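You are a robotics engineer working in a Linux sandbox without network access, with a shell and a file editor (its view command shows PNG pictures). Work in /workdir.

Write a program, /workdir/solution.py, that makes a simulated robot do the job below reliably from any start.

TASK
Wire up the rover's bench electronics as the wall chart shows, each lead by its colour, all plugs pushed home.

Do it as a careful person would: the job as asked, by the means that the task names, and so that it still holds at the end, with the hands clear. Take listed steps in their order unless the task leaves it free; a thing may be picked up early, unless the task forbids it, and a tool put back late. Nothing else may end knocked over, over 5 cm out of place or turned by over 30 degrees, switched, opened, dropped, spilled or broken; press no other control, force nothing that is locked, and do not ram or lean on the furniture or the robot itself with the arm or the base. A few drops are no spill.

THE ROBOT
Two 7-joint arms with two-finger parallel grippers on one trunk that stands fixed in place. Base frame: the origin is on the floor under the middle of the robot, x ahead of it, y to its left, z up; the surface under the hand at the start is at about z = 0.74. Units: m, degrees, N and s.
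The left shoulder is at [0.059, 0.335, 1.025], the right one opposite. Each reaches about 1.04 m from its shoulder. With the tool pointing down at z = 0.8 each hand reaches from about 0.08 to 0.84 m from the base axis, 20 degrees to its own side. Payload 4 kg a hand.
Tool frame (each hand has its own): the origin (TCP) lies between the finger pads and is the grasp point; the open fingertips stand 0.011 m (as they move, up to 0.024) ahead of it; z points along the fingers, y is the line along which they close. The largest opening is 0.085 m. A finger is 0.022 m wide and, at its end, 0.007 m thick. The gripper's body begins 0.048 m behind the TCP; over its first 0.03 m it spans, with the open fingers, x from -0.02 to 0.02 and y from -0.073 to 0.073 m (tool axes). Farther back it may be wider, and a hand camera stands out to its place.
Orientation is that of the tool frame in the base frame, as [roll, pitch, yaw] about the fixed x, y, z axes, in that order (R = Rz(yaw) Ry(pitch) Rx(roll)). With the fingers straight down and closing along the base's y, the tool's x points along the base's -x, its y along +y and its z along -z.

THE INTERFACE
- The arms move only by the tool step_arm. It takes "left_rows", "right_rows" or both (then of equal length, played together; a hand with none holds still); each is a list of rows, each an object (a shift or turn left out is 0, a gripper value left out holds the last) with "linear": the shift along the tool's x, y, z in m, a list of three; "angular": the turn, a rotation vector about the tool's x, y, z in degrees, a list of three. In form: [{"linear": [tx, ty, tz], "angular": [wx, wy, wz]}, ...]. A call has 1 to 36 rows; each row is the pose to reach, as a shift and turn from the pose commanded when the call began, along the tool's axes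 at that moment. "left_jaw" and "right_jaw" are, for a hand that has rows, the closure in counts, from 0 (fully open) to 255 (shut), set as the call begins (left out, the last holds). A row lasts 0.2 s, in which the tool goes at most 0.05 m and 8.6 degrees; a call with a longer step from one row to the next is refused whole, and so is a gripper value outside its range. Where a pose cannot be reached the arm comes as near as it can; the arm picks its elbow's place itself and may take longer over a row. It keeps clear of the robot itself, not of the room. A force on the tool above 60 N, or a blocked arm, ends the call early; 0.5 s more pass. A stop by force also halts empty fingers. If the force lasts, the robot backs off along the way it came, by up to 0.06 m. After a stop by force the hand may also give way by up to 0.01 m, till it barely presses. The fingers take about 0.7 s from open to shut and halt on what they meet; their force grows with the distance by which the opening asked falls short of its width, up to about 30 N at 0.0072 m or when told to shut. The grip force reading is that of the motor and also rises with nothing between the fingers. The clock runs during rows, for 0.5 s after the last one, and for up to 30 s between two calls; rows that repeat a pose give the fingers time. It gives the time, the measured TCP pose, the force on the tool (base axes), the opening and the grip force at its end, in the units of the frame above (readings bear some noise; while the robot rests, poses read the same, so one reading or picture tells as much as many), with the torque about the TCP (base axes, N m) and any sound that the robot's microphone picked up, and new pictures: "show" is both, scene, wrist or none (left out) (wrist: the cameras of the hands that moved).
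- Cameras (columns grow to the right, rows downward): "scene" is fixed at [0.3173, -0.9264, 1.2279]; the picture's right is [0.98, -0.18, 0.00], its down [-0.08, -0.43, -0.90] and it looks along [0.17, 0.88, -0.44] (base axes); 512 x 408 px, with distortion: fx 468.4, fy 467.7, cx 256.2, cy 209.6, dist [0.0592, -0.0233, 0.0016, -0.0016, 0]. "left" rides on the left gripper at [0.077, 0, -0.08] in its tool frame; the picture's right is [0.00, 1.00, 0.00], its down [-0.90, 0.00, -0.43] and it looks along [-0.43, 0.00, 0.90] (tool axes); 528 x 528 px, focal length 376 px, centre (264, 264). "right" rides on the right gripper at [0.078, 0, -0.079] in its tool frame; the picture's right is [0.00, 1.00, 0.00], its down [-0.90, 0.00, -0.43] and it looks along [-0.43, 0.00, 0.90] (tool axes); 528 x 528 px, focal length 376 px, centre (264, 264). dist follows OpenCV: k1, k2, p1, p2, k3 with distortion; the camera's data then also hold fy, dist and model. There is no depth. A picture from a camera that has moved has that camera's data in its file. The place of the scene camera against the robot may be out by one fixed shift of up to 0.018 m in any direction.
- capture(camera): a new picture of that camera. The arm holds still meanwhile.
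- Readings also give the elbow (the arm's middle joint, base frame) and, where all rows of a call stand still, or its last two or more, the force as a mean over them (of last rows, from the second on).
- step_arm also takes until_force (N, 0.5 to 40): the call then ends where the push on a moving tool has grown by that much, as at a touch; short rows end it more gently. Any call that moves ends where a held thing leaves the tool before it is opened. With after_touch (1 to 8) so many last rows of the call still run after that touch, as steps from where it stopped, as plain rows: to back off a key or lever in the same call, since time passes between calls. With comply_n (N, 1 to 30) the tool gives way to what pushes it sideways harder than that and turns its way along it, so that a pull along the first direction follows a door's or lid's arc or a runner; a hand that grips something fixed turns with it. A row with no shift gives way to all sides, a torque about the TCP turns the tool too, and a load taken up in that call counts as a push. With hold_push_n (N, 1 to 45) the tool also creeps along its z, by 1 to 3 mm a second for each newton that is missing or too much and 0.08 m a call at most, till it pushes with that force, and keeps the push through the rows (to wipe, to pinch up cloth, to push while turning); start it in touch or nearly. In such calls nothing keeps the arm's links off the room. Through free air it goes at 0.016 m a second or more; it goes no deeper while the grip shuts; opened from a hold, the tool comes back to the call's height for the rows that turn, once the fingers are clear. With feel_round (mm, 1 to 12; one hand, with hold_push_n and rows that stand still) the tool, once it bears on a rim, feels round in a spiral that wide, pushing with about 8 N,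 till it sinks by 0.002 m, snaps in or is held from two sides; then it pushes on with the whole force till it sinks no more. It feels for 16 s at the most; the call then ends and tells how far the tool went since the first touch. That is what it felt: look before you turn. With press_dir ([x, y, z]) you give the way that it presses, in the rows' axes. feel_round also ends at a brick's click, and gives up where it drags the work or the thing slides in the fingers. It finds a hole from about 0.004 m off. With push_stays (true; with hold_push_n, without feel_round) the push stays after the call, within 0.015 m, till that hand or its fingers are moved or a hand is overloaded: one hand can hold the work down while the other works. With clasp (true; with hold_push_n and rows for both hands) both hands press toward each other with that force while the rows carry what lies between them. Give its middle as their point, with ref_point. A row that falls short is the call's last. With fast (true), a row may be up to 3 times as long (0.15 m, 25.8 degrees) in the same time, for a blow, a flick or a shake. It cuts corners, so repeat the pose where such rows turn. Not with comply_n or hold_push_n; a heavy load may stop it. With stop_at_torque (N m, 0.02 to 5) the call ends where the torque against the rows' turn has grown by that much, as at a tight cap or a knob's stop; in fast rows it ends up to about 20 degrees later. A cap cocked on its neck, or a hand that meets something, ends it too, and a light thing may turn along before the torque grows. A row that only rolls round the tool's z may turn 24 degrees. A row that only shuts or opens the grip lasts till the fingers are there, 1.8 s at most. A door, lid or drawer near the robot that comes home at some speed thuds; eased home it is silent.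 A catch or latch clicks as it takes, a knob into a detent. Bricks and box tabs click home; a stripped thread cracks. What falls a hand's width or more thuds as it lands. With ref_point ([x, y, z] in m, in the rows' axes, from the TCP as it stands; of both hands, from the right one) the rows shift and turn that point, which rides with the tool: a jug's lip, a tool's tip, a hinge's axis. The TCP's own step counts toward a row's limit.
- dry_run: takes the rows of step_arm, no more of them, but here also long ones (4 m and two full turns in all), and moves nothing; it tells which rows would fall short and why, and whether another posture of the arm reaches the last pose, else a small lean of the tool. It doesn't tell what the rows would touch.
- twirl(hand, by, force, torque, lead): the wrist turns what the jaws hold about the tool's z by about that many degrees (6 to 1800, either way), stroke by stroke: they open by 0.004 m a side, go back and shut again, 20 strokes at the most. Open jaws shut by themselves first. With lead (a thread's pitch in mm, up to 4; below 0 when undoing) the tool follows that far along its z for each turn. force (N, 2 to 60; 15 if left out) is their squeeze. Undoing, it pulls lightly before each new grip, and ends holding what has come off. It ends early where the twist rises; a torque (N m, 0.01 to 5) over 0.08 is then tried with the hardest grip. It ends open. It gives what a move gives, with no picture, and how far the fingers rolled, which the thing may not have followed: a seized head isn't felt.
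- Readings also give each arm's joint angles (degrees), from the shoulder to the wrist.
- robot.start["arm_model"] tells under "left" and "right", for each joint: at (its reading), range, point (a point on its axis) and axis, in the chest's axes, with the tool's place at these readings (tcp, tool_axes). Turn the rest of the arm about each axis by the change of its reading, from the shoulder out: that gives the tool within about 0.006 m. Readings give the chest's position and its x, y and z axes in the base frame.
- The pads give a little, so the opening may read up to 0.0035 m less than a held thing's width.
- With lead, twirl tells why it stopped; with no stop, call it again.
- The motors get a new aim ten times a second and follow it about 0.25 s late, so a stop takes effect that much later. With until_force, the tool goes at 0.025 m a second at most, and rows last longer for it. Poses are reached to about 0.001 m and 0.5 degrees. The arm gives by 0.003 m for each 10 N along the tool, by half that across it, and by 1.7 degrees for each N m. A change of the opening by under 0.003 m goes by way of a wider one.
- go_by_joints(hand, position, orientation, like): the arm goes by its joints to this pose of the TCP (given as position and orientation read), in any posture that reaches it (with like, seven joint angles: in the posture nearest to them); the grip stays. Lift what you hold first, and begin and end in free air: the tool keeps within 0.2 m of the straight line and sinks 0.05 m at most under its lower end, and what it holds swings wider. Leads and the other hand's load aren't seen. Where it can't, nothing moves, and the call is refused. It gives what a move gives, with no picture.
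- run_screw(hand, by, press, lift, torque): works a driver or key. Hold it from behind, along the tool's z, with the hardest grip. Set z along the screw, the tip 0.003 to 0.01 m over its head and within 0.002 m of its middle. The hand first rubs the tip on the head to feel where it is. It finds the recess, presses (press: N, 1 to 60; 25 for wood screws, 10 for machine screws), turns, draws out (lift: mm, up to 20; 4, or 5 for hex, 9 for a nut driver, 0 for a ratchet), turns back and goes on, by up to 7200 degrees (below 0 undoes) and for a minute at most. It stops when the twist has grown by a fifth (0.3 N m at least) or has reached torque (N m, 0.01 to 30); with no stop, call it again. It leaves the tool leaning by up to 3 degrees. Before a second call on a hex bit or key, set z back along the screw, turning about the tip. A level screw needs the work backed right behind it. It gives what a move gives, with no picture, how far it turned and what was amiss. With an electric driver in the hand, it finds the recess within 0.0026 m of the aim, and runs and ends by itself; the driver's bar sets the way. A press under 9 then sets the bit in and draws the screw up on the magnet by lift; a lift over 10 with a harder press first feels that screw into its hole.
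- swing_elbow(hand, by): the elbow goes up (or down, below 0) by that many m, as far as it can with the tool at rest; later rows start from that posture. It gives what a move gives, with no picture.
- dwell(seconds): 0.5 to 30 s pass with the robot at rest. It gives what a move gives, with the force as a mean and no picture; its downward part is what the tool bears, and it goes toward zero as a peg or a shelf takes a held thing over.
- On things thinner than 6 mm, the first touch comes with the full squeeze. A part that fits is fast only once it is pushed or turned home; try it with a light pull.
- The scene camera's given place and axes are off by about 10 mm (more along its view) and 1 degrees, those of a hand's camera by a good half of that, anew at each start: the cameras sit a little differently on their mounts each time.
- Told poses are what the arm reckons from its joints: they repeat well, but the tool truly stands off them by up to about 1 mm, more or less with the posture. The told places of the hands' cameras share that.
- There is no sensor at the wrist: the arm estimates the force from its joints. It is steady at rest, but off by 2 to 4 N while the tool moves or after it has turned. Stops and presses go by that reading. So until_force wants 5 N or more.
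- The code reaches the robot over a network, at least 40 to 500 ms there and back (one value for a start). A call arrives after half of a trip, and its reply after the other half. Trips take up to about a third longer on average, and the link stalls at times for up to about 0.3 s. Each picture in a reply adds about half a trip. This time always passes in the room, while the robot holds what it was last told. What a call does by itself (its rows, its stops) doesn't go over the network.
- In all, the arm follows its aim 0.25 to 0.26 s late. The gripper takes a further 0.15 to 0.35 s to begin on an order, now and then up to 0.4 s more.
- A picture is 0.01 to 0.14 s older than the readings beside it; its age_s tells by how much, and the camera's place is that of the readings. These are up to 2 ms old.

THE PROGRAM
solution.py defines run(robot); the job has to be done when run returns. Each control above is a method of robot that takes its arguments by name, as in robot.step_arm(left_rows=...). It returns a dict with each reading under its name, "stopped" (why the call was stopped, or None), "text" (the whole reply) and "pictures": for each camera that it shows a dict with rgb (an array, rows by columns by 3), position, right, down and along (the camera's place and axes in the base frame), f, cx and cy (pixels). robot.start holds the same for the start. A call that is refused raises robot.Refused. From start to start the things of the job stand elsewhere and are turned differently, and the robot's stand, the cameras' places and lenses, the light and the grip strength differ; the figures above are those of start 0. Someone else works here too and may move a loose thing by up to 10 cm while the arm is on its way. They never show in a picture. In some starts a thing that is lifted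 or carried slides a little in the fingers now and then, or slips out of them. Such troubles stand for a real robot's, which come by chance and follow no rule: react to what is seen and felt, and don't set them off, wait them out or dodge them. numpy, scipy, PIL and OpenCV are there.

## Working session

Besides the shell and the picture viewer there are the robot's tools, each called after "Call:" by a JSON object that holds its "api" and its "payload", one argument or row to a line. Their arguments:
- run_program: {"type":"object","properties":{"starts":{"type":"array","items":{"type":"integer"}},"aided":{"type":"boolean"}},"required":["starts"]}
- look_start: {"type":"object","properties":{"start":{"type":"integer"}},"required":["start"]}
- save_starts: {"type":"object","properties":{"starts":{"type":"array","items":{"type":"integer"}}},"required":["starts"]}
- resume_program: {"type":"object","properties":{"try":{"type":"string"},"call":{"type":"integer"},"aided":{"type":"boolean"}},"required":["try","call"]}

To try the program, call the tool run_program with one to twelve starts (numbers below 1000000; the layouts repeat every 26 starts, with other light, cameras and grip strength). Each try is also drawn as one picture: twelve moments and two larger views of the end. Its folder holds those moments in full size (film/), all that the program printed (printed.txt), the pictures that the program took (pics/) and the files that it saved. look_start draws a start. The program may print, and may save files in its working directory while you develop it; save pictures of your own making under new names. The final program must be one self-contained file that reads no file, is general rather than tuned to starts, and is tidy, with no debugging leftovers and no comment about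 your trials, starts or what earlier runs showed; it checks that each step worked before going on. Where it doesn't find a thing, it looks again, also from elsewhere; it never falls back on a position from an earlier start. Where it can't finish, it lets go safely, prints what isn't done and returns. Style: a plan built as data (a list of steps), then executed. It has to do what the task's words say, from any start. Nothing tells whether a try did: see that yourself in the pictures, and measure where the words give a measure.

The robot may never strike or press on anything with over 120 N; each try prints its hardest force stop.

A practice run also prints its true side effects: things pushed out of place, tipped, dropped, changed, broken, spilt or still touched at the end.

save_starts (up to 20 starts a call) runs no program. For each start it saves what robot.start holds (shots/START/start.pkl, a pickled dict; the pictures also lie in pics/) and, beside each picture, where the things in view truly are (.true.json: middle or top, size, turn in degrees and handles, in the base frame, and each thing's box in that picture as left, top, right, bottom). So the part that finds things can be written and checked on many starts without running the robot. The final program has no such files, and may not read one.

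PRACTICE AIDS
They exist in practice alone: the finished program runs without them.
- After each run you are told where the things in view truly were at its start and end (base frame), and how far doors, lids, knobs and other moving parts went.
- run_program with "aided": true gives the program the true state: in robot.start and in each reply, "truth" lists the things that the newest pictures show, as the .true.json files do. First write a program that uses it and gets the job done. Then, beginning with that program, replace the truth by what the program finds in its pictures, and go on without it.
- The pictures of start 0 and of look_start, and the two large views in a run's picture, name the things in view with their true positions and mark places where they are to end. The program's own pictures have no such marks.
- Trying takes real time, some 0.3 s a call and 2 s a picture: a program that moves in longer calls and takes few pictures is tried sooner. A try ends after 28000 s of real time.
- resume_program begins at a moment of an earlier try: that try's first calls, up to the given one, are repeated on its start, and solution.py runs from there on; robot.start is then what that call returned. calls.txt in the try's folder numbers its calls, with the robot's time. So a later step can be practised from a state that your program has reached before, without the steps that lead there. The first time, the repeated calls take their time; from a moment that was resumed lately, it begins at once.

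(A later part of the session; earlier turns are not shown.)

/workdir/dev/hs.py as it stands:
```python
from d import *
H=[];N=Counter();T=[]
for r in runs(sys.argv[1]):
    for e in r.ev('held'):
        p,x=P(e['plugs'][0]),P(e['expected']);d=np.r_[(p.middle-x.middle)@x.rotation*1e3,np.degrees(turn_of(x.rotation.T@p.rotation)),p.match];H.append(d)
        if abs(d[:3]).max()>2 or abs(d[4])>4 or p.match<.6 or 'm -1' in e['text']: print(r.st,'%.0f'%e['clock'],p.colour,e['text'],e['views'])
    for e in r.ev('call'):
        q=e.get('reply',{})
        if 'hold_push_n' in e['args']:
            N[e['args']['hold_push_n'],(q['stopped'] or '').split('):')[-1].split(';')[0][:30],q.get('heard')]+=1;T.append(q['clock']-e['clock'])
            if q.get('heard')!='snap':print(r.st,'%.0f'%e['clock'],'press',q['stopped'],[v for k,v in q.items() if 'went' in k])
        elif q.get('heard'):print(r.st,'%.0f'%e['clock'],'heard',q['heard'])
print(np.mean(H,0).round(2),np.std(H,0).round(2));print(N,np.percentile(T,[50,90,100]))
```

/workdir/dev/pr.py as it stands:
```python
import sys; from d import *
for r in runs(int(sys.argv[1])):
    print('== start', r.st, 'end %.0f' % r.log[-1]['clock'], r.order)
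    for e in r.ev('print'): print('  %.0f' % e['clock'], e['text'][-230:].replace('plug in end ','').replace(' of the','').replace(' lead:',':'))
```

Call:
{"api": "run_program", "payload": {
  "starts": [27,28,29,30,31,32,33,34,35,36]
}}

```text
start 27: the program ran to its end; ended at 615 s after 262 calls; force stops 0; side effects: none; picture: runs/016_start27/film.png
truly, at the start (base frame, m): purple patch lead middle [0.339, 0.334, 0.739]; purple plug middle [0.44, 0.386, 0.748], turned 97.0 degrees; purple plug middle [0.449, 0.306, 0.748], turned 97.0 degrees; orange patch lead middle [0.438, 0.195, 0.743]; orange plug middle [0.546, 0.231, 0.748], turned 88.0 degrees; orange plug middle [0.543, 0.151, 0.748], turned 88.0 degrees; red patch lead middle [0.44, -0.043, 0.744]; red plug middle [0.549, -0.009, 0.748], turned 86.0 degrees; red plug middle [0.545, -0.089, 0.748], turned 87.0 degrees; yellow patch lead middle [0.46, -0.086, 0.743]; yellow plug middle [0.569, -0.051, 0.748], turned 87.0 degrees; yellow plug middle [0.565, -0.131, 0.748], turned 88.0 degrees; blue patch lead middle [0.365, -0.167, 0.742]; blue plug middle [0.469, -0.118, 0.748], turned 95.0 degrees; blue plug middle [0.477, -0.197, 0.747], turned 95.0 degrees; green patch lead middle [0.352, -0.356, 0.741]
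truly, at the end (base frame, m): purple patch lead middle [0.716, 0.31, 0.892]; purple plug middle [0.683, 0.273, 0.792], turned -69.0 degrees; purple plug middle [0.683, 0.365, 0.795], turned -49.0 degrees; orange patch lead middle [0.688, 0.094, 0.882]; orange plug middle [0.683, -0.025, 0.792], turned -89.0 degrees; orange plug middle [0.684, 0.217, 0.791], turned -70.0 degrees; red patch lead middle [0.701, 0.07, 0.9]; red plug middle [0.683, 0.027, 0.792], turned 1.0 degrees; red plug middle [0.684, 0.12, 0.8], turned -91.0 degrees; yellow patch lead middle [0.69, -0.118, 0.897]; yellow plug middle [0.684, -0.158, 0.791], turned 0.0 degrees; yellow plug middle [0.683, -0.077, 0.792], turned -91.0 degrees; blue patch lead middle [0.702, -0.268, 0.898]; blue plug middle [0.684, -0.346, 0.799], turned -90.0 degrees; blue plug middle [0.683, -0.21, 0.79], turned -90.0 degrees; green patch lead middle [0.688, -0.349, 0.899]
All plugs are home.

start 28: the program ran to its end; ended at 887 s after 360 calls; force stops 0; side effects: none; picture: runs/016_start28/film.png
truly, at the start (base frame, m): purple patch lead middle [0.436, 0.461, 0.743]; purple plug middle [0.55, 0.466, 0.748], turned 72.0 degrees; purple plug middle [0.525, 0.39, 0.748], turned 72.0 degrees; orange patch lead middle [0.372, 0.235, 0.742]; orange plug middle [0.456, 0.31, 0.748], turned 111.0 degrees; orange plug middle [0.487, 0.235, 0.748], turned 111.0 degrees; red patch lead middle [0.469, 0.161, 0.743]; red plug middle [0.583, 0.173, 0.748], turned 74.0 degrees; red plug middle [0.562, 0.096, 0.748], turned 77.0 degrees; yellow patch lead middle [0.433, 0.02, 0.743]; yellow plug middle [0.544, 0.045, 0.748], turned 82.0 degrees; yellow plug middle [0.533, -0.034, 0.748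], turned 82.0 degrees; blue patch lead middle [0.416, -0.123, 0.743]; blue plug middle [0.523, -0.078, 0.747], turned 92.0 degrees; blue plug middle [0.526, -0.158, 0.747], turned 92.0 degrees; green patch lead middle [0.412, -0.28, 0.743]
truly, at the end (base frame, m): purple patch lead middle [0.698, 0.42, 0.899]; purple plug middle [0.683, 0.373, 0.791], turned -110.0 degrees; purple plug middle [0.684, 0.465, 0.795], turned -139.0 degrees; orange patch lead middle [0.684, 0.155, 0.862]; orange plug middle [0.684, 0.077, 0.793], turned -89.0 degrees; orange plug middle [0.606, 0.164, 0.758], turned -71.0 degrees; red patch lead middle [0.708, 0.174, 0.897]; red plug middle [0.683, 0.127, 0.792], turned 19.0 degrees; red plug middle [0.683, 0.22, 0.801], turned -91.0 degrees; yellow patch lead middle [0.69, -0.017, 0.897]; yellow plug middle [0.683, -0.058, 0.792], turned -90.0 degrees; yellow plug middle [0.684, 0.023, 0.791], turned -180.0 degrees; blue patch lead middle [0.681, -0.192, 0.899]; blue plug middle [0.684, -0.246, 0.799], turned -89.0 degrees; blue plug middle [0.684, -0.11, 0.79], turned -90.0 degrees; green patch lead middle [0.682, -0.217, 0.896]
Not done: plugs not home: orange.

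start 29: the program ran to its end; ended at 642 s after 294 calls; force stops 0; side effects: none; picture: runs/016_start29/film.png
truly, at the start (base frame, m): purple patch lead middle [0.484, 0.351, 0.743]; purple plug middle [0.592, 0.388, 0.748], turned 89.0 degrees; purple plug middle [0.59, 0.308, 0.748], turned 89.0 degrees; orange patch lead middle [0.374, 0.119, 0.742]; orange plug middle [0.467, 0.185, 0.748], turned 105.0 degrees; orange plug middle [0.488, 0.108, 0.748], turned 105.0 degrees; red patch lead middle [0.422, -0.024, 0.743]; red plug middle [0.525, 0.023, 0.748], turned 94.0 degrees; red plug middle [0.531, -0.057, 0.748], turned 94.0 degrees; yellow patch lead middle [0.415, -0.167, 0.743]; yellow plug middle [0.519, -0.121, 0.748], turned 93.0 degrees; yellow plug middle [0.524, -0.201, 0.748], turned 93.0 degrees; blue patch lead middle [0.455, -0.31, 0.743]; blue plug middle [0.549, -0.243, 0.747], turned 105.0 degrees; blue plug middle [0.57, -0.32, 0.747], turned 105.0 degrees; green patch lead middle [0.352, -0.381, 0.74]
truly, at the end (base frame, m): purple patch lead middle [0.713, 0.258, 0.887]; purple plug middle [0.683, 0.223, 0.792], turned 20.0 degrees; purple plug middle [0.684, 0.315, 0.795], turned -70.0 degrees; orange patch lead middle [0.691, 0.044, 0.881]; orange plug middle [0.684, -0.075, 0.791], turned -90.0 degrees; orange plug middle [0.683, 0.167, 0.791], turned -70.0 degrees; red patch lead middle [0.708, 0.022, 0.898]; red plug middle [0.684, -0.023, 0.791], turned -1.0 degrees; red plug middle [0.684, 0.07, 0.8], turned -89.0 degrees; yellow patch lead middle [0.696, -0.168, 0.896]; yellow plug middle [0.684, -0.208, 0.791], turned -111.0 degrees; yellow plug middle [0.684, -0.127, 0.791], turned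 179.0 degrees; blue patch lead middle [0.687, -0.337, 0.901]; blue plug middle [0.684, -0.396, 0.798], turned -89.0 degrees; blue plug middle [0.684, -0.26, 0.79], turned -90.0 degrees; green patch lead middle [0.684, -0.371, 0.898]
All plugs are home.

start 30: the program ran to its end; ended at 627 s after 259 calls; force stops 0; side effects: none; picture: runs/016_start30/film.png
truly, at the start (base frame, m): purple patch lead middle [0.453, 0.246, 0.743]; purple plug middle [0.56, 0.287, 0.748], turned 90.0 degrees; purple plug middle [0.56, 0.207, 0.748], turned 91.0 degrees; orange patch lead middle [0.358, 0.192, 0.741]; orange plug middle [0.469, 0.216, 0.748], turned 82.0 degrees; orange plug middle [0.458, 0.137, 0.748], turned 82.0 degrees; red patch lead middle [0.444, 0.077, 0.743]; red plug middle [0.554, 0.119, 0.748], turned 87.0 degrees; red plug middle [0.549, 0.039, 0.748], turned 87.0 degrees; yellow patch lead middle [0.471, -0.063, 0.743]; yellow plug middle [0.581, -0.034, 0.748], turned 85.0 degrees; yellow plug middle [0.574, -0.113, 0.748], turned 85.0 degrees; blue patch lead middle [0.406, -0.207, 0.743]; blue plug middle [0.515, -0.168, 0.747], turned 89.0 degrees; blue plug middle [0.514, -0.248, 0.747], turned 89.0 degrees; green patch lead middle [0.487, -0.489, 0.743]
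truly, at the end (base frame, m): purple patch lead middle [0.706, 0.275, 0.872]; purple plug middle [0.684, 0.273, 0.791], turned -130.0 degrees; purple plug middle [0.684, 0.365, 0.795], turned -50.0 degrees; orange patch lead middle [0.69, 0.099, 0.882]; orange plug middle [0.683, -0.025, 0.792], turned -91.0 degrees; orange plug middle [0.684, 0.217, 0.791], turned -69.0 degrees; red patch lead middle [0.701, 0.078, 0.901]; red plug middle [0.683, 0.027, 0.792], turned -1.0 degrees; red plug middle [0.683, 0.12, 0.801], turned -91.0 degrees; yellow patch lead middle [0.685, -0.121, 0.898]; yellow plug middle [0.683, -0.158, 0.792], turned -91.0 degrees; yellow plug middle [0.683, -0.077, 0.792], turned -180.0 degrees; blue patch lead middle [0.689, -0.266, 0.9]; blue plug middle [0.684, -0.346, 0.799], turned -91.0 degrees; blue plug middle [0.683, -0.21, 0.79], turned -90.0 degrees; green patch lead middle [0.687, -0.344, 0.9]
All plugs are home.

start 31: the program ran to its end; ended at 662 s after 285 calls; force stops 0; side effects: none; picture: runs/016_start31/film.png
truly, at the start (base frame, m): purple patch lead middle [0.414, 0.289, 0.743]; purple plug middle [0.511, 0.349, 0.748], turned 102.0 degrees; purple plug middle [0.527, 0.271, 0.748], turned 102.0 degrees; orange patch lead middle [0.406, 0.125, 0.743]; orange plug middle [0.487, 0.189, 0.748], turned 119.0 degrees; orange plug middle [0.526, 0.12, 0.748], turned 119.0 degrees; red patch lead middle [0.372, 0.027, 0.743]; red plug middle [0.478, 0.068, 0.748], turned 91.0 degrees; red plug middle [0.479, -0.012, 0.748], turned 91.0 degrees; yellow patch lead middle [0.366, -0.144, 0.743]; yellow plug middle [0.466, -0.085, 0.748], turned 102.0 degrees; yellow plug middle [0.476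, -0.162, 0.748], turned 101.0 degrees; blue patch lead middle [0.364, -0.248, 0.744]; blue plug middle [0.482, -0.247, 0.747], turned 71.0 degrees; blue plug middle [0.447, -0.328, 0.747], turned 65.0 degrees; green patch lead middle [0.289, -0.445, 0.738]
truly, at the end (base frame, m): purple patch lead middle [0.653, 0.264, 0.895]; purple plug middle [0.634, 0.223, 0.791], turned 20.0 degrees; purple plug middle [0.633, 0.315, 0.796], turned -70.0 degrees; orange patch lead middle [0.638, 0.038, 0.881]; orange plug middle [0.634, -0.075, 0.791], turned -89.0 degrees; orange plug middle [0.633, 0.167, 0.792], turned -70.0 degrees; red patch lead middle [0.654, 0.021, 0.899]; red plug middle [0.634, -0.023, 0.791], turned 0.0 degrees; red plug middle [0.633, 0.07, 0.801], turned -90.0 degrees; yellow patch lead middle [0.646, -0.174, 0.897]; yellow plug middle [0.634, -0.207, 0.791], turned -41.0 degrees; yellow plug middle [0.633, -0.127, 0.792], turned -89.0 degrees; blue patch lead middle [0.634, -0.338, 0.901]; blue plug middle [0.634, -0.396, 0.799], turned -90.0 degrees; blue plug middle [0.634, -0.26, 0.79], turned -90.0 degrees; green patch lead middle [0.613, -0.429, 0.815]
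All plugs are home.

start 32: the program ran to its end; ended at 787 s after 277 calls; force stops 0; side effects: none; picture: runs/016_start32/film.png
truly, at the start (base frame, m): purple patch lead middle [0.426, 0.291, 0.743]; purple plug middle [0.54, 0.28, 0.748], turned 64.0 degrees; purple plug middle [0.505, 0.208, 0.748], turned 64.0 degrees; orange patch lead middle [0.398, 0.025, 0.743]; orange plug middle [0.509, 0.048, 0.748], turned 81.0 degrees; orange plug middle [0.497, -0.031, 0.748], turned 81.0 degrees; red patch lead middle [0.406, -0.109, 0.743]; red plug middle [0.519, -0.094, 0.748], turned 77.0 degrees; red plug middle [0.501, -0.172, 0.748], turned 77.0 degrees; yellow patch lead middle [0.475, -0.207, 0.744]; yellow plug middle [0.581, -0.175, 0.748], turned 89.0 degrees; yellow plug middle [0.579, -0.255, 0.748], turned 89.0 degrees; blue patch lead middle [0.465, -0.367, 0.743]; blue plug middle [0.565, -0.309, 0.747], turned 100.0 degrees; blue plug middle [0.579, -0.387, 0.747], turned 100.0 degrees; green patch lead middle [0.42, -0.521, 0.743]
truly, at the end (base frame, m): purple patch lead middle [0.689, 0.223, 0.9]; purple plug middle [0.683, 0.173, 0.792], turned -50.0 degrees; purple plug middle [0.684, 0.265, 0.795], turned -140.0 degrees; orange patch lead middle [0.709, -0.006, 0.878]; orange plug middle [0.685, -0.125, 0.792], turned -88.0 degrees; orange plug middle [0.683, 0.117, 0.792], turned 179.0 degrees; red patch lead middle [0.725, -0.026, 0.888]; red plug middle [0.683, -0.073, 0.792], turned -90.0 degrees; red plug middle [0.683, 0.02, 0.8], turned -180.0 degrees; yellow patch lead middle [0.673, -0.174, 0.852]; yellow plug middle [0.684, -0.258, 0.792], turned -111.0 degrees; yellow plug middle [0.684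, -0.177, 0.791], turned 159.0 degrees; blue patch lead middle [0.696, -0.382, 0.9]; blue plug middle [0.684, -0.446, 0.799], turned -90.0 degrees; blue plug middle [0.683, -0.31, 0.79], turned -90.0 degrees; green patch lead middle [0.691, -0.44, 0.9]
All plugs are home.

start 33: the program ran to its end; ended at 652 s after 260 calls; force stops 0; side effects: none; picture: runs/016_start33/film.png
truly, at the start (base frame, m): purple patch lead middle [0.51, 0.296, 0.743]; purple plug middle [0.6, 0.366, 0.748], turned 107.0 degrees; purple plug middle [0.624, 0.289, 0.748], turned 107.0 degrees; orange patch lead middle [0.514, 0.128, 0.743]; orange plug middle [0.601, 0.201, 0.748], turned 110.0 degrees; orange plug middle [0.628, 0.126, 0.748], turned 110.0 degrees; red patch lead middle [0.515, 0.009, 0.743]; red plug middle [0.617, 0.06, 0.748], turned 96.0 degrees; red plug middle [0.626, -0.02, 0.748], turned 96.0 degrees; yellow patch lead middle [0.503, -0.143, 0.743]; yellow plug middle [0.612, -0.109, 0.748], turned 87.0 degrees; yellow plug middle [0.608, -0.189, 0.748], turned 87.0 degrees; blue patch lead middle [0.397, -0.181, 0.739]; blue plug middle [0.509, -0.152, 0.748], turned 85.0 degrees; blue plug middle [0.5, -0.232, 0.747], turned 84.0 degrees; green patch lead middle [0.526, -0.523, 0.743]
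truly, at the end (base frame, m): purple patch lead middle [0.757, 0.267, 0.894]; purple plug middle [0.733, 0.223, 0.792], turned 21.0 degrees; purple plug middle [0.733, 0.315, 0.795], turned -69.0 degrees; orange patch lead middle [0.744, 0.049, 0.882]; orange plug middle [0.733, -0.075, 0.792], turned 0.0 degrees; orange plug middle [0.733, 0.167, 0.792], turned -69.0 degrees; red patch lead middle [0.758, 0.025, 0.898]; red plug middle [0.733, -0.023, 0.792], turned 0.0 degrees; red plug middle [0.733, 0.07, 0.801], turned -90.0 degrees; yellow patch lead middle [0.741, -0.168, 0.897]; yellow plug middle [0.733, -0.207, 0.792], turned -110.0 degrees; yellow plug middle [0.734, -0.127, 0.791], turned 180.0 degrees; blue patch lead middle [0.744, -0.311, 0.899]; blue plug middle [0.734, -0.396, 0.799], turned -90.0 degrees; blue plug middle [0.734, -0.26, 0.79], turned -90.0 degrees; green patch lead middle [0.743, -0.39, 0.9]
All plugs are home.

start 34: the program ran to its end; ended at 589 s after 269 calls; force stops 0; side effects: none; picture: runs/016_start34/film.png
truly, at the start (base frame, m): purple patch lead middle [0.495, 0.351, 0.743]; purple plug middle [0.609, 0.359, 0.748], turned 74.0 degrees; purple plug middle [0.586, 0.282, 0.748], turned 74.0 degrees; orange patch lead middle [0.432, 0.054, 0.744]; orange plug middle [0.519, 0.113, 0.748], turned 97.0 degrees; orange plug middle [0.554, 0.037, 0.748], turned 98.0 degrees; red patch lead middle [0.491, 0.036, 0.743]; red plug middle [0.604, 0.033, 0.748], turned 65.0 degrees; red plug middle [0.575, -0.043, 0.748], turned 71.0 degrees; yellow patch lead middle [0.493, -0.208, 0.743]; yellow plug middle [0.57, -0.123, 0.748], turned 117.0 degrees; yellow plug middle [0.607, -0.195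, 0.748], turned 117.0 degrees; blue patch lead middle [0.464, -0.354, 0.743]; blue plug middle [0.555, -0.282, 0.747], turned 108.0 degrees; blue plug middle [0.579, -0.359, 0.748], turned 108.0 degrees; green patch lead middle [0.481, -0.411, 0.744]
truly, at the end (base frame, m): purple patch lead middle [0.738, 0.267, 0.9]; purple plug middle [0.733, 0.223, 0.792], turned -50.0 degrees; purple plug middle [0.734, 0.315, 0.795], turned -160.0 degrees; orange patch lead middle [0.735, 0.04, 0.881]; orange plug middle [0.733, -0.074, 0.792], turned -112.0 degrees; orange plug middle [0.733, 0.167, 0.792], turned -71.0 degrees; red patch lead middle [0.752, 0.025, 0.9]; red plug middle [0.734, -0.023, 0.791], turned 0.0 degrees; red plug middle [0.733, 0.07, 0.801], turned -91.0 degrees; yellow patch lead middle [0.74, -0.173, 0.898]; yellow plug middle [0.734, -0.207, 0.791], turned -41.0 degrees; yellow plug middle [0.734, -0.126, 0.792], turned -131.0 degrees; blue patch lead middle [0.788, -0.326, 0.826]; blue plug middle [0.734, -0.395, 0.799], turned -90.0 degrees; blue plug middle [0.734, -0.26, 0.79], turned -91.0 degrees; green patch lead middle [0.777, -0.353, 0.835]
All plugs are home.

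start 35: the program ran to its end; ended at 699 s after 279 calls; force stops 0; side effects: none; picture: runs/016_start35/film.png
truly, at the start (base frame, m): purple patch lead middle [0.468, 0.464, 0.743]; purple plug middle [0.581, 0.447, 0.748], turned 61.0 degrees; purple plug middle [0.542, 0.377, 0.748], turned 61.0 degrees; orange patch lead middle [0.42, 0.318, 0.743]; orange plug middle [0.534, 0.313, 0.748], turned 67.0 degrees; orange plug middle [0.503, 0.239, 0.748], turned 67.0 degrees; red patch lead middle [0.431, 0.04, 0.743]; red plug middle [0.512, 0.12, 0.748], turned 114.0 degrees; red plug middle [0.545, 0.047, 0.748], turned 114.0 degrees; yellow patch lead middle [0.441, -0.097, 0.75]; yellow plug middle [0.517, -0.013, 0.748], turned 116.0 degrees; yellow plug middle [0.552, -0.085, 0.748], turned 116.0 degrees; blue patch lead middle [0.37, -0.151, 0.742]; blue plug middle [0.481, -0.117, 0.747], turned 87.0 degrees; blue plug middle [0.476, -0.197, 0.747], turned 87.0 degrees; green patch lead middle [0.412, -0.275, 0.743]
truly, at the end (base frame, m): purple patch lead middle [0.694, 0.368, 0.899]; purple plug middle [0.683, 0.323, 0.792], turned -110.0 degrees; purple plug middle [0.684, 0.415, 0.795], turned -160.0 degrees; orange patch lead middle [0.695, 0.149, 0.881]; orange plug middle [0.683, 0.025, 0.792], turned 1.0 degrees; orange plug middle [0.683, 0.267, 0.792], turned -70.0 degrees; red patch lead middle [0.714, 0.123, 0.895]; red plug middle [0.684, 0.077, 0.791], turned 0.0 degrees; red plug middle [0.683, 0.17, 0.801], turned -69.0 degrees; yellow patch lead middle [0.676, -0.071, 0.897]; yellow plug middle [0.683, -0.107, 0.792], turned -41.0 degrees; yellow plug middle [0.684, -0.027, 0.792], turned -89.0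 degrees; blue patch lead middle [0.686, -0.212, 0.899]; blue plug middle [0.684, -0.296, 0.799], turned -91.0 degrees; blue plug middle [0.683, -0.16, 0.79], turned -90.0 degrees; green patch lead middle [0.686, -0.271, 0.897]
All plugs are home.

start 36: the program ran to its end; ended at 601 s after 276 calls; force stops 0; side effects: none; picture: runs/016_start36/film.png
truly, at the start (base frame, m): purple patch lead middle [0.399, 0.381, 0.743]; purple plug middle [0.487, 0.454, 0.748], turned 109.0 degrees; purple plug middle [0.513, 0.378, 0.748], turned 109.0 degrees; orange patch lead middle [0.354, 0.268, 0.741]; orange plug middle [0.467, 0.259, 0.748], turned 65.0 degrees; orange plug middle [0.434, 0.187, 0.748], turned 65.0 degrees; red patch lead middle [0.446, 0.107, 0.743]; red plug middle [0.558, 0.13, 0.748], turned 81.0 degrees; red plug middle [0.546, 0.051, 0.748], turned 82.0 degrees; yellow patch lead middle [0.455, -0.022, 0.743]; yellow plug middle [0.563, 0.014, 0.748], turned 88.0 degrees; yellow plug middle [0.561, -0.066, 0.748], turned 88.0 degrees; blue patch lead middle [0.457, -0.169, 0.743]; blue plug middle [0.561, -0.119, 0.747], turned 95.0 degrees; blue plug middle [0.569, -0.199, 0.747], turned 95.0 degrees; green patch lead middle [0.389, -0.345, 0.743]
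truly, at the end (base frame, m): purple patch lead middle [0.712, 0.357, 0.892]; purple plug middle [0.683, 0.324, 0.791], turned -131.0 degrees; purple plug middle [0.683, 0.415, 0.795], turned -50.0 degrees; orange patch lead middle [0.697, 0.134, 0.856]; orange plug middle [0.683, 0.025, 0.792], turned -69.0 degrees; orange plug middle [0.683, 0.267, 0.791], turned 180.0 degrees; red patch lead middle [0.705, 0.124, 0.898]; red plug middle [0.684, 0.077, 0.791], turned 0.0 degrees; red plug middle [0.683, 0.17, 0.801], turned -70.0 degrees; yellow patch lead middle [0.686, -0.069, 0.897]; yellow plug middle [0.683, -0.108, 0.792], turned -91.0 degrees; yellow plug middle [0.684, -0.027, 0.791], turned 179.0 degrees; blue patch lead middle [0.675, -0.22, 0.9]; blue plug middle [0.684, -0.296, 0.799], turned -90.0 degrees; blue plug middle [0.684, -0.16, 0.79], turned -91.0 degrees; green patch lead middle [0.674, -0.268, 0.895]
All plugs are home.
```

```bash
cd /workdir; cp -r src v/src16; ./py dev/pr.py 16; ./py dev/hs.py 16 | cut -c1-200 | tail -40; ls runs/016_start31 runs/016_start31/film
```

```text
== start 27 end 615 ['purple', 'blue', 'green', 'orange', 'red', 'yellow']
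  615 All plugs are home.
== start 28 end 887 ['yellow', 'purple', 'orange', 'red', 'blue', 'green']
  699 2 green: the green plug keeps lying awkwardly
  794 2 orange: the orange plug is not properly between the fingers
  814 2 orange: the orange plug is not properly between the fingers
  835 2 orange: the orange plug is not properly between the fingers
  855 2 orange: the orange plug is not properly between the fingers
  876 2 orange: the orange plug is not properly between the fingers
  887 Not done: plugs not home: orange.
== start 29 end 642 ['yellow', 'purple', 'red', 'orange', 'blue', 'green']
  642 All plugs are home.
== start 30 end 627 ['yellow', 'red', 'orange', 'purple', 'blue', 'green']
  627 All plugs are home.
== start 31 end 662 ['yellow', 'purple', 'red', 'orange', 'blue', 'green']
  599 2 green: the green plug keeps lying awkwardly
  662 All plugs are home.
== start 32 end 787 ['purple', 'orange', 'yellow', 'red', 'blue', 'green']
  704 2 green: stopped in row 7 (right hand): the held thing left the tool; the commanded pose is now the measured one
  787 All plugs are home.
== start 33 end 652 ['purple', 'red', 'orange', 'blue', 'yellow', 'green']
  652 All plugs are home.
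== start 34 end 589 ['yellow', 'purple', 'orange', 'red', 'blue', 'green']
  429 2 blue: something is in the way beside the blue plug
  589 All plugs are home.
== start 35 end 699 ['yellow', 'purple', 'red', 'orange', 'blue', 'green']
  699 All plugs are home.
== start 36 end 601 ['yellow', 'purple', 'red', 'orange', 'blue', 'green']
  601 All plugs are home.
28 399 heard pop
31 322 orange shift [ 0.5  0.1 -0.3] turn [-0.  -1.2 -0.1] m 0.59 [67]
32 187 orange shift [-4.   0.1 -0.4] turn [-0.  18.7 -0.2] m 0.69 [43]
32 374 yellow shift [-4.3 -0.4 -0.3] turn [-0.  18.2  0.2] m 0.65 [63]
32 398 yellow shift [ 2.2 -0.1  0.4] turn [ -0.  -16.2   0.2] m 0.82 [64]
32 401 yellow shift [0. 0. 0.] turn [0. 0. 0.] m -1.00 [65]
32 531 blue shift [4.4 0.  0.2] turn [ 0.  18.7  0.2] m 0.84 [83]
32 582 blue shift [0.3 0.1 0.2] turn [ 0.  -0.6 -0.1] m 0.57 [84]
32 586 blue shift [-4.6 -0.1 -0.3] turn [  0.1 -21.   -0.5] m 0.84 [85]
32 189 press None [[0.0, 0.0004, -0.0007]]
32 208 press stopped in row 10 (right hand): it sank and bears again, or is held from two sides; the commanded pose is now the measured one [[0.0007, 0.0005, -0.001]]
32 219 press stopped in row 10 (right hand): it sank and bears again, or is held from two sides; the commanded pose is now the measured one [[-0.0015, -0.0001, -0.0001]]
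32 233 press None [[-0.0016, 0.0005, -0.0021]]
32 376 press None [[0.0, 0.0, -0.0018]]
32 533 press None [[-0.0061, -0.0019, 0.0]]
32 552 press None [[-0.0007, 0.0088, 0.0002]]
32 570 press None [[0.0018, -0.0107, 0.0]]
[ 0.17  0.04 -0.    0.01 -0.03  0.02  0.76] [0.69 0.3  0.21 0.03 2.77 0.3  0.07]
Counter({(20, ' it sank and bears again, or i', 'snap'): 119, (20, '', None): 4, (24, ' it sank and bears again, or i', None): 2, (24, '', None): 2, (24, ' it sank and bears again, or i', 'snap'): 1})
runs/016_start31:
calls.txt
film
film.png
log.pkl
pics
printed.txt
solution.py

runs/016_start31/film:
00_0s.png
01_25s.png
02_61s.png
03_89s.png
04_118s.png
05_157s.png
06_214s.png
07_273s.png
08_339s.png
09_424s.png
10_559s.png
11_662s.png
```

View /workdir/runs/016_start31/film.png

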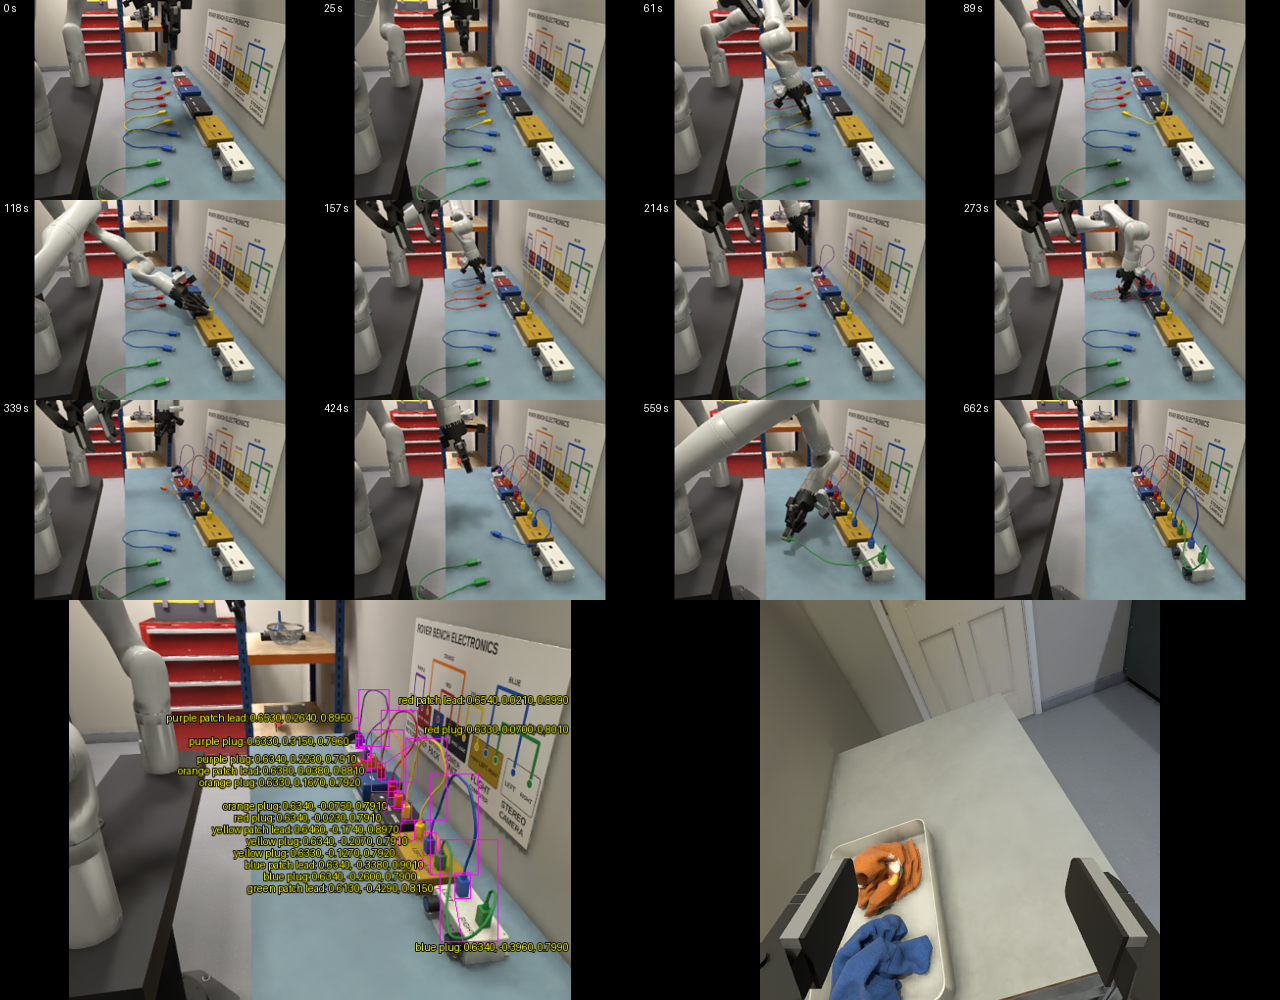

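```bash
cd /workdir && cat dev/ev.py dev/pv.py; ./py dev/ev.py 16 28 330 440 1 | cut -c1-220; ./py dev/ev.py 16 28 765 816 | cut -c1-220
```

```text
from d import *
# ev.py run start [t0 t1] [calls]
r=Run(*sys.argv[1:3]);t0,t1=map(float,sys.argv[3:5]) if len(sys.argv)>4 else (0,1e9);full=len(sys.argv)>5
for e in r.log:
    if not t0<=e['clock']<=t1:continue
    if e['kind']=='call':
        a,q=e['args'],e['reply'];h=a.get('hand') or ('left' if 'left_rows' in a else 'right')
        if 'clock' not in q:
            if 'short' in q['text']:print('   dry',q['text'][:170])
        elif full or 'hold_push_n' in a or q.get('stopped') or q.get('heard'):
            print('%4.0f'%e['clock'],'#%d'%e['n'],e['text'][:4],h[0],np.round(q[h+'_position'],3),'w',q[h+'_width'],*(['F',np.round(q[h+'_force']).astype(int),'q',np.round(q[h+'_joint angles']).astype(int),'p%d'%(e['pic']-1)] if full else []),(q.get('stopped') or '').split('):')[-1].split(';')[0][:40],q.get('heard',''),*[v for k,v in q.items() if 'went' in k],*['SHORT' for k in q if 'out of reach' in k])
    else:print('%4.0f'%e['clock'],e['kind'],e['text'],e.get('views',''))
from d import *
# pv.py run cols scale start:idx,idx ...
ims=[]
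for a in sys.argv[4:]:
    st,ids=a.split(':');r=Run(sys.argv[1],st)
    for i in ids.split(','):
        z=i.endswith('z');i=int(i.rstrip('z'))
        pl=[P(p) for e in r.log if i in e.get('views',()) for p in e['plugs']]
        if z: im=draw(r.view(i),pl,528,txt=f'{st}:{i}')
        else:
            im=r.pic(i)['rgb'][:,:,::-1].copy();cv2.putText(im,f'{st}:{i}',(5,25),0,.8,(0,255,255),2)
            for p in pl:
                a,b=r.view(i).project(p.along([-.028,.01])).astype(int);cv2.arrowedLine(im,tuple(a),tuple(b),(255,255,255),1)
        ims.append(im)
mont(ims,int(sys.argv[2]),scale=float(sys.argv[3]))
 333 #124 step l [0.49  0.075 0.997] w 0.03 F [ 0 -1  0] q [ -8  46 -85  95  64  81 -84] p61  
 334 #125 step l [0.49  0.075 0.997] w 0.0853 F [ 0  1 -2] q [ -8  46 -85  94  63  81 -83] p62  
 336 #126 step l [0.489 0.195 0.996] w 0.0853 F [ 0  0 -2] q [-32  45 -95 105  63  78 -76] p63  
 338 found red [0.583 0.171 0.748] yaw -16 dip -0 roll 0 m 0.98; red [0.563 0.093 0.748] yaw -14 dip -0 roll -0 m 0.97 [62, 63]
 338 move left red [0.563 0.093 0.748] yaw -14 dip -0 roll -0 m 0.97 -> Socket [0.684 0.221 0.786] slant 30 yaw 0 spin -1 open 0.032 flip 0 back 0.005 by swing_to 
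 338 #127 go_b l [0.551 0.096 1.   ] w 0.0853 F [-3 -3  0] q [-10  55 -89  79  64  90 124] p63  
 352 #128 step l [0.552 0.096 0.877] w 0.0323 F [-5 -5 -1] q [-14  56 -76 112  93  61  93] p64  
 354 #129 step l [0.552 0.098 0.812] w 0.0323 F [-4 -5 -1] q [-11  62 -69 115 106  60  83] p65  
 356 hover red [0.563 0.095 0.748] yaw -14 dip -0 roll -0 m 0.92 cable False [65]
 356 #131 step l [0.552 0.097 0.788] w 0.0323 F [-3 -4 -1] q [-10  64 -66 115 109  60  80] p65  
 359 #132 step l [0.552 0.098 0.767] w 0.0323 F [0 0 0] q [-10  67 -65 116 113  60  78] p65  
 360 #133 step l [0.552 0.098 0.768] w 0.016 F [-1  0  0] q [-10  67 -65 116 113  60  78] p65  
 362 #134 step l [0.605 0.221 0.872] w 0.0164 F [2 2 0] q [-28  64 -82 110  98  70 -87] p65  
 369 held shift [0.1 0.1 0. ] turn [0.  1.1 0. ] m 0.73 [66]
 369 #136 step l [0.664 0.221 0.826] w 0.016 F [2 4 0] q [ -24   77  -66  122  150   81 -116] p67  
 372 held shift [-0.   0.2 -0.1] turn [-0.  -1.4  0.1] m 0.79 [67]
 372 #137 step l [0.665 0.222 0.825] w 0.016 F [-1  2  0] q [ -23   78  -65  123  154   83 -118] p67  
 373 #138 step l [0.664 0.221 0.81 ] w 0.016 F [ 1  3 -1] q [ -22   81  -62  123  160   86 -120] p67  it sank and bears again, or is held fro snap [-0.0009, 0.0003, -0.0067]
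 378 #139 step l [0.663 0.221 0.81 ] w 0.03 F [ 0  2 -2] q [ -22   81  -62  123  160   86 -120] p67  
 379 #140 step l [0.573 0.22  1.   ] w 0.03 F [ 1  3 -1] q [-30  55 -96  92  72  86 -66] p67  
 383 #141 step l [0.5   0.232 0.997] w 0.03 F [ 1  4 -1] q [ -36   52 -102  106   68   84  -74] p67  
 384 #142 step l [0.501 0.231 0.996] w 0.0853 F [ 1  5 -1] q [ -36   52 -101  105   68   84  -74] p68  
 386 #143 step l [0.499 0.111 0.997] w 0.0853 F [2 3 0] q [-15  50 -92  97  68  85 -83] p69  
 388 found red [0.602 0.184 0.748] yaw 168 dip -0 roll -0 m 0.97 [68, 69]
 388 move left red [0.602 0.184 0.748] yaw 168 dip -0 roll -0 m 0.97 -> Socket [0.685 0.128 0.777] slant 6 yaw 20 spin -1 open 0.032 flip 0 back 0.005 by follow 
 388 #144 step l [0.606 0.184 0.999] w 0.0853 F [2 3 0] q [-13  62 -90  60  64 103 -38] p69  
 390 #145 step l [0.606 0.184 0.876] w 0.0321 F [3 4 1] q [-12  72 -85  65  68  98 -41] p70  
 392 #146 step l [0.605 0.184 0.812] w 0.0321 F [2 4 1] q [-13  77 -82  69  71  92 -43] p71  
 394 hover red [0.601 0.185 0.748] yaw 168 dip -0 roll 0 m 0.93 cable True [71]
 394 #148 step l [0.604 0.184 0.788] w 0.0321 F [3 4 1] q [-13  79 -81  69  72  90 -43] p71  
 396 #149 step l [0.604 0.185 0.77 ] w 0.0321 F [-2  0  1] q [-14  80 -81  70  74  89 -43] p71  
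 398 #150 step l [0.605 0.184 0.771] w 0.0164 F [-1  1  0] q [-14  80 -81  70  74  89 -44] p71  
 399 #151 step l [0.608 0.1   0.855] w 0.016 F [-2 -1 -2] q [   9   66  -61  106  114   93 -135] p71  pop
 403 held shift [0.  0.1 0.2] turn [0.  0.6 0.1] m 0.82 [72]
 403 #153 step l [0.663 0.121 0.808] w 0.016 F [-4 -3 -3] q [  20   82  -38   99  137  109 -153] p73  
 406 held shift [ 0.3  0.1 -0.1] turn [ 0.  -0.6  0.4] m 0.82 [73]
 406 #154 step l [0.663 0.12  0.809] w 0.016 F [-4 -2 -4] q [  20   82  -37   99  138  110 -153] p73  
 407 #155 step l [0.662 0.12  0.793] w 0.016 F [-3 -2 -1] q [  22   86  -35   95  138  112 -155] p73  it sank and bears again, or is held fro snap [-0.0009, -0.0008, -0.0068]
 412 #156 step l [0.662 0.12  0.793] w 0.03 F [-4 -1 -2] q [  22   86  -35   95  138  112 -155] p73  
 413 #157 step l [0.578 0.088 1.   ] w 0.03 F [-1  0 -2] q [   4   49  -75   95   89   91 -114] p73  
 416 #158 go_b l [0.526 0.485 1.26 ] w 0.03 F [-4 -2 -4] q [  -9   13  -35  104   88   90 -114] p73  
 419 #159 go_b l [0.068 0.674 1.409] w 0.03 F [-7 -4 -2] q [ -26  -22   -1  112   89   90 -114] p73  
 423 #160 go_b r [ 0.524 -0.178  1.01 ] w 0.03 F [ 0  2 -5] q [  27   26   14   80   -6   75 -133] p73  
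 429 #161 step r [ 0.523 -0.178  1.01 ] w 0.0853 F [-1  2 -4] q [  26   26   14   80   -6   75 -133] p74  
 431 #162 step r [ 0.523 -0.057  1.01 ] w 0.0853 F [-1 -1 -4] q [  37   33   12   68   -7   80 -145] p75  
 433 found blue [ 0.522 -0.079  0.747] yaw 3 dip -0 roll -0 m 0.97; blue [ 0.525 -0.159  0.748] yaw 2 dip -0 roll 0 m 0.95 [74, 75]
 433 move left blue [ 0.525 -0.159  0.748] yaw 2 dip -0 roll 0 m 0.95 -> Socket [ 0.684 -0.109  0.777] slant 30 yaw 0 spin -1 open 0.032 flip 0 back 0.005 by swing_to 
 433 #163 go_b r [ 0.268 -0.385  1.113] w 0.0853 F [-3  2 -5] q [ -26  -22    0  112   -8   80 -144] p75  
 439 #164 go_b l [0.598 0.354 1.302] w 0.03 F [-5 -2 -4] q [  7  19 -33  75  78  94  -3] p75  
 775 found orange [0.604 0.165 0.758] yaw -128 dip 38 roll -42 m 0.98 [117, 118]
 775 move left orange [0.604 0.165 0.758] yaw -128 dip 38 roll -42 m 0.98 -> Socket [0.684 0.318 0.777] slant 30 yaw 20 spin 1 open 0.032 flip 0 back 0.005 by swing_to 
 789 hover orange [0.603 0.166 0.759] yaw -129 dip 38 roll -43 m 0.97 cable False [120]
 794 print plug in end 2 of the orange lead: the orange plug is not properly between the fingers 
 803 found orange [0.604 0.165 0.759] yaw -128 dip 37 roll -42 m 0.98 [121, 122]
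 803 move left orange [0.604 0.165 0.759] yaw -128 dip 37 roll -42 m 0.98 -> Socket [0.684 0.318 0.777] slant 20 yaw 20 spin 1 open 0.032 flip 0 back 0.005 by follow 
 808 hover orange [0.603 0.165 0.758] yaw -128 dip 37 roll -43 m 0.97 cable False [124]
 814 print plug in end 2 of the orange lead: the orange plug is not properly between the fingers 
```

```bash
cd /workdir && ./py dev/ev.py 16 28 789 816 1 | grep -E "step" | cut -c1-60; ./py dev/pv.py 16 3 0.75 28:69,70,71,117,119,120
```

```text
 791 #307 step l [0.604 0.168 0.777] w 0.0323 F [ 1 -1 -1] q
 792 #308 step l [0.604 0.167 0.777] w 0.0224 F [ 0 -1 -1] q
 794 #309 step l [0.604 0.167 0.777] w 0.0272 F [ 0 -1  0] q
 796 #310 step l [0.602 0.164 1.   ] w 0.0272 F [ 1 -1 -1] q
 798 #311 step l [0.578 0.136 1.01 ] w 0.0272 F [2 0 1] q [ 
 799 #312 step l [0.579 0.135 1.01 ] w 0.0853 F [ 2 -2 -1] q
 801 #313 step l [0.577 0.256 1.009] w 0.0853 F [ 2 -1 -1] q
 803 #314 step l [0.603 0.164 0.999] w 0.0853 F [ 1 -1  0] q
 805 #315 step l [0.604 0.162 0.887] w 0.0323 F [ 0 -2  0] q
 807 #316 step l [0.601 0.163 0.821] w 0.0323 F [-1 -2 -3] q
 808 #318 step l [0.602 0.164 0.795] w 0.0323 F [ 1  0 -1] q
 811 #319 step l [0.602 0.163 0.775] w 0.0323 F [-1 -1  0] q
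 812 #320 step l [0.602 0.163 0.776] w 0.0228 F [-1 -1  0] q
 814 #321 step l [0.602 0.163 0.776] w 0.0272 F [-1  0  0] q
 816 #322 step l [0.599 0.157 1.001] w 0.0272 F [ 1 -2  0] q
```

View /workdir/v/a.jpg

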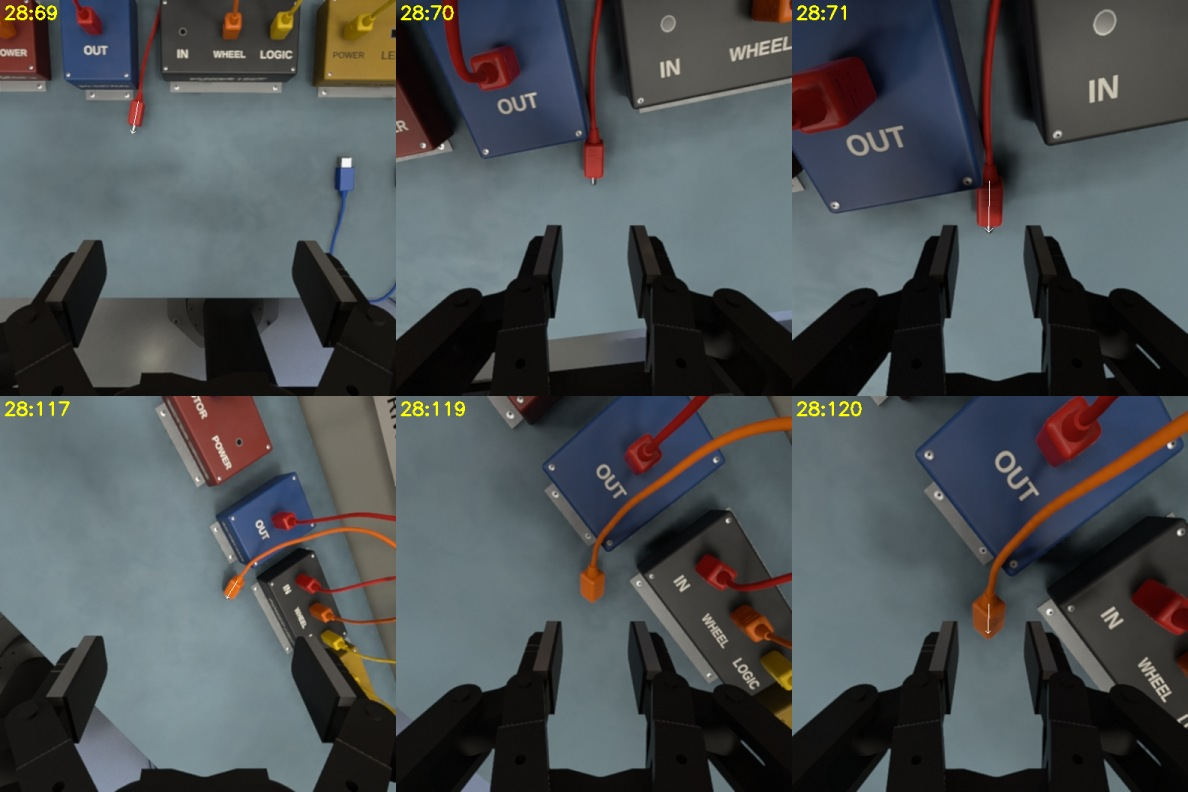

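```bash
cd /workdir && for w in "170 250" "365 410" "520 600"; do ./py dev/ev.py 16 32 $w 1 | cut -c1-200 | sed -E 's/ q \[[^]]*\]//; s/it sank and bears again, or is held fro/SANK/' | grep -v go_b; echo; done
```

```text
 171 #60 step r [0.501 0.05  0.812] w 0.0325 F [-1  0 -1] p41  
 172 hover orange [0.51  0.048 0.748] yaw -9 dip 0 roll -0 m 0.93 cable False [41]
 172 #62 step r [0.501 0.049 0.787] w 0.0325 F [0 0 0] p41  
 175 #63 step r [0.501 0.05  0.767] w 0.0325 F [-1  0  1] p41  
 176 #64 step r [0.502 0.049 0.768] w 0.0161 F [-1  0  0] p41  
 178 #65 step r [ 0.605 -0.124  0.86 ] w 0.0161 F [0 4 0] p41  
 184 held shift [-0.2 -0.3  0.2] turn [-0.   0.5 -0. ] m 0.69 [42]
 184 #67 step r [ 0.664 -0.124  0.812] w 0.0161 F [-1  3  0] p43  
 187 held shift [-4.   0.1 -0.4] turn [-0.  18.7 -0.2] m 0.69 [43]
 187 #68 step r [ 0.672 -0.126  0.817] w 0.0161 F [ 0  4 -1] p43  
 189 #69 step r [ 0.675 -0.125  0.81 ] w 0.0161 F [2 2 7] p43   [0.0, 0.0004, -0.0007]
 207 #70 step r [ 0.672 -0.125  0.81 ] w 0.0161 F [1 1 7] p43  
 208 #71 step r [ 0.673 -0.124  0.808] w 0.0161 F [0 5 0] p43  SANK  [0.0007, 0.0005, -0.001]
 217 #72 step r [ 0.678 -0.124  0.81 ] w 0.0161 F [-1  4  1] p43  
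 219 #73 step r [ 0.676 -0.124  0.81 ] w 0.0161 F [0 4 1] p43  SANK  [-0.0015, -0.0001, -0.0001]
 226 #74 step r [ 0.612 -0.125  0.864] w 0.0161 F [-1  3  1] p43  
 229 held shift [0.4 0.2 0.1] turn [0.  0.  0.5] m 0.67 [44]
 229 #76 step r [ 0.671 -0.125  0.816] w 0.0161 F [-1  5  0] p45  
 232 held shift [-0.2 -0.1  0. ] turn [-0.   0.1 -0.4] m 0.68 [45]
 232 #77 step r [ 0.672 -0.124  0.817] w 0.0161 F [-1  4 -1] p45  
 233 #78 step r [ 0.673 -0.124  0.809] w 0.0161 F [-4  0  8] p45   [-0.0016, 0.0005, -0.0021]

 365 #126 step r [ 0.587 -0.258  0.767] w 0.0161 F [-1  0  0] p61  
 367 #127 step r [ 0.609 -0.149  0.859] w 0.0161 F [-2  0 -1] p61  
 372 held shift [ 0.3  0.  -0.1] turn [-0.   0.3 -0.5] m 0.72 [62]
 372 #129 step r [ 0.666 -0.17   0.812] w 0.0161 F [-2  2  0] p63  
 374 held shift [-4.3 -0.4 -0.3] turn [-0.  18.2  0.2] m 0.65 [63]
 374 #130 step r [ 0.673 -0.174  0.817] w 0.0161 F [-2  2  0] p63  
 376 #131 step r [ 0.675 -0.174  0.812] w 0.0161 F [ 6 -4  7] p63   [0.0, 0.0, -0.0018]
 394 #132 step r [ 0.611 -0.148  0.858] w 0.0161 F [-1  2 -1] p63  
 396 #133 step r [ 0.617 -0.152  0.863] w 0.0161 F [-2  1 -1] p63  
 398 held shift [ 2.2 -0.1  0.4] turn [ -0.  -16.2   0.2] m 0.82 [64]
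 398 #135 step r [ 0.668 -0.171  0.812] w 0.0161 F [-2  0 -1] p65  
 401 held shift [0. 0. 0.] turn [0. 0. 0.] m -1.00 [65]
 401 #136 step r [ 0.669 -0.171  0.812] w 0.0161 F [-2  1 -1] p65  
 402 #137 step r [ 0.666 -0.17   0.801] w 0.0161 F [-2  1  1] p65  SANK snap [-0.0017, 0.0007, -0.0076]
 406 #138 step r [ 0.666 -0.17   0.801] w 0.0296 F [-3  1  0] p65  
 407 #139 step r [ 0.583 -0.14   1.001] w 0.0296 F [-1  1  0] p65  

 521 #184 step r [ 0.566 -0.389  0.768] w 0.0179 F [-1 -1  0] p81  
 522 #185 step r [ 0.605 -0.311  0.863] w 0.0185 F [ 0  2 -2] p81  
 528 held shift [ 0.4 -0.4 -0.1] turn [-0.   0.4  0.4] m 0.66 [82]
 528 #187 step r [ 0.663 -0.31   0.819] w 0.0179 F [-1  2 -2] p83  
 531 held shift [4.4 0.  0.2] turn [ 0.  18.7  0.2] m 0.84 [83]
 531 #188 step r [ 0.664 -0.31   0.827] w 0.0179 F [ 0  1 -3] p83  
 533 #189 step r [ 0.659 -0.312  0.82 ] w 0.0179 F [ 2 -2  6] p83   [-0.0061, -0.0019, 0.0]
 551 #190 step r [ 0.656 -0.311  0.819] w 0.0179 F [ 0 -1  7] p83  
 552 #191 step r [ 0.655 -0.302  0.82 ] w 0.0179 F [-2  0  5] p83   [-0.0007, 0.0088, 0.0002]
 569 #192 step r [ 0.662 -0.3    0.821] w 0.0179 F [-2  1  1] p83  
 570 #193 step r [ 0.664 -0.311  0.821] w 0.0179 F [2 3 4] p83   [0.0018, -0.0107, 0.0]
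 579 #194 step r [ 0.604 -0.309  0.867] w 0.0179 F [ 2  3 -3] p83  
 582 held shift [0.3 0.1 0.2] turn [ 0.  -0.6 -0.1] m 0.57 [84]
 582 #196 step r [ 0.663 -0.311  0.828] w 0.0179 F [ 0  2 -3] p85  
 586 held shift [-4.6 -0.1 -0.3] turn [  0.1 -21.   -0.5] m 0.84 [85]
 586 #197 step r [ 0.662 -0.309  0.82 ] w 0.0179 F [-1  1 -2] p85  
 588 #198 step r [ 0.661 -0.31   0.8  ] w 0.0179 F [-2  2 -1] p85  SANK snap [-0.0014, -0.0002, -0.0067]
 593 #199 step r [ 0.661 -0.31   0.8  ] w 0.0296 F [-1  2 -2] p85  
 594 #200 step r [ 0.572 -0.31   0.999] w 0.0296 F [ 2  2 -3] p85  
 598 #201 step r [ 0.48  -0.37   0.997] w 0.0296 F [ 1  3 -3] p85  
```

```bash
cd /workdir && ./py dev/pv.py 16 4 0.6 32:42z,43z,45z,62z,63z,64z,65z,82z,83z,84z,85z,43;  ./py dev/ev.py 16 32 233 300 1 | cut -c1-200 | sed -E 's/ q \[[^]]*\]//; s/it sank and bears again, or is held fro/SANK/' | head -6
```

```text
 233 #78 step r [ 0.673 -0.124  0.809] w 0.0161 F [-4  0  8] p45   [-0.0016, 0.0005, -0.0021]
 251 #79 step r [ 0.671 -0.124  0.808] w 0.0161 F [-4  2  8] p45  
 252 #80 step r [ 0.667 -0.126  0.802] w 0.0161 F [-2  4  1] p45  SANK snap [-0.004, -0.002, -0.0059]
 260 #81 step r [ 0.668 -0.127  0.802] w 0.0296 F [-1  4  0] p45  
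 261 #82 step r [ 0.577 -0.13   1.   ] w 0.0296 F [ 1  5 -1] p45  
 265 #83 step r [ 0.414 -0.092  0.996] w 0.0296 F [ 1  5 -1] p45  
```

View /workdir/v/a.jpg

```text
The path /workdir/v/a.jpg does not exist. Please provide a valid path.
```

```bash
cd /workdir && ./py dev/pv.py 16 4 0.6 32:42z,43z,45z,62z,63z,64z,65z,82z,83z,84z,85z,43
```

```text
(no output)
```

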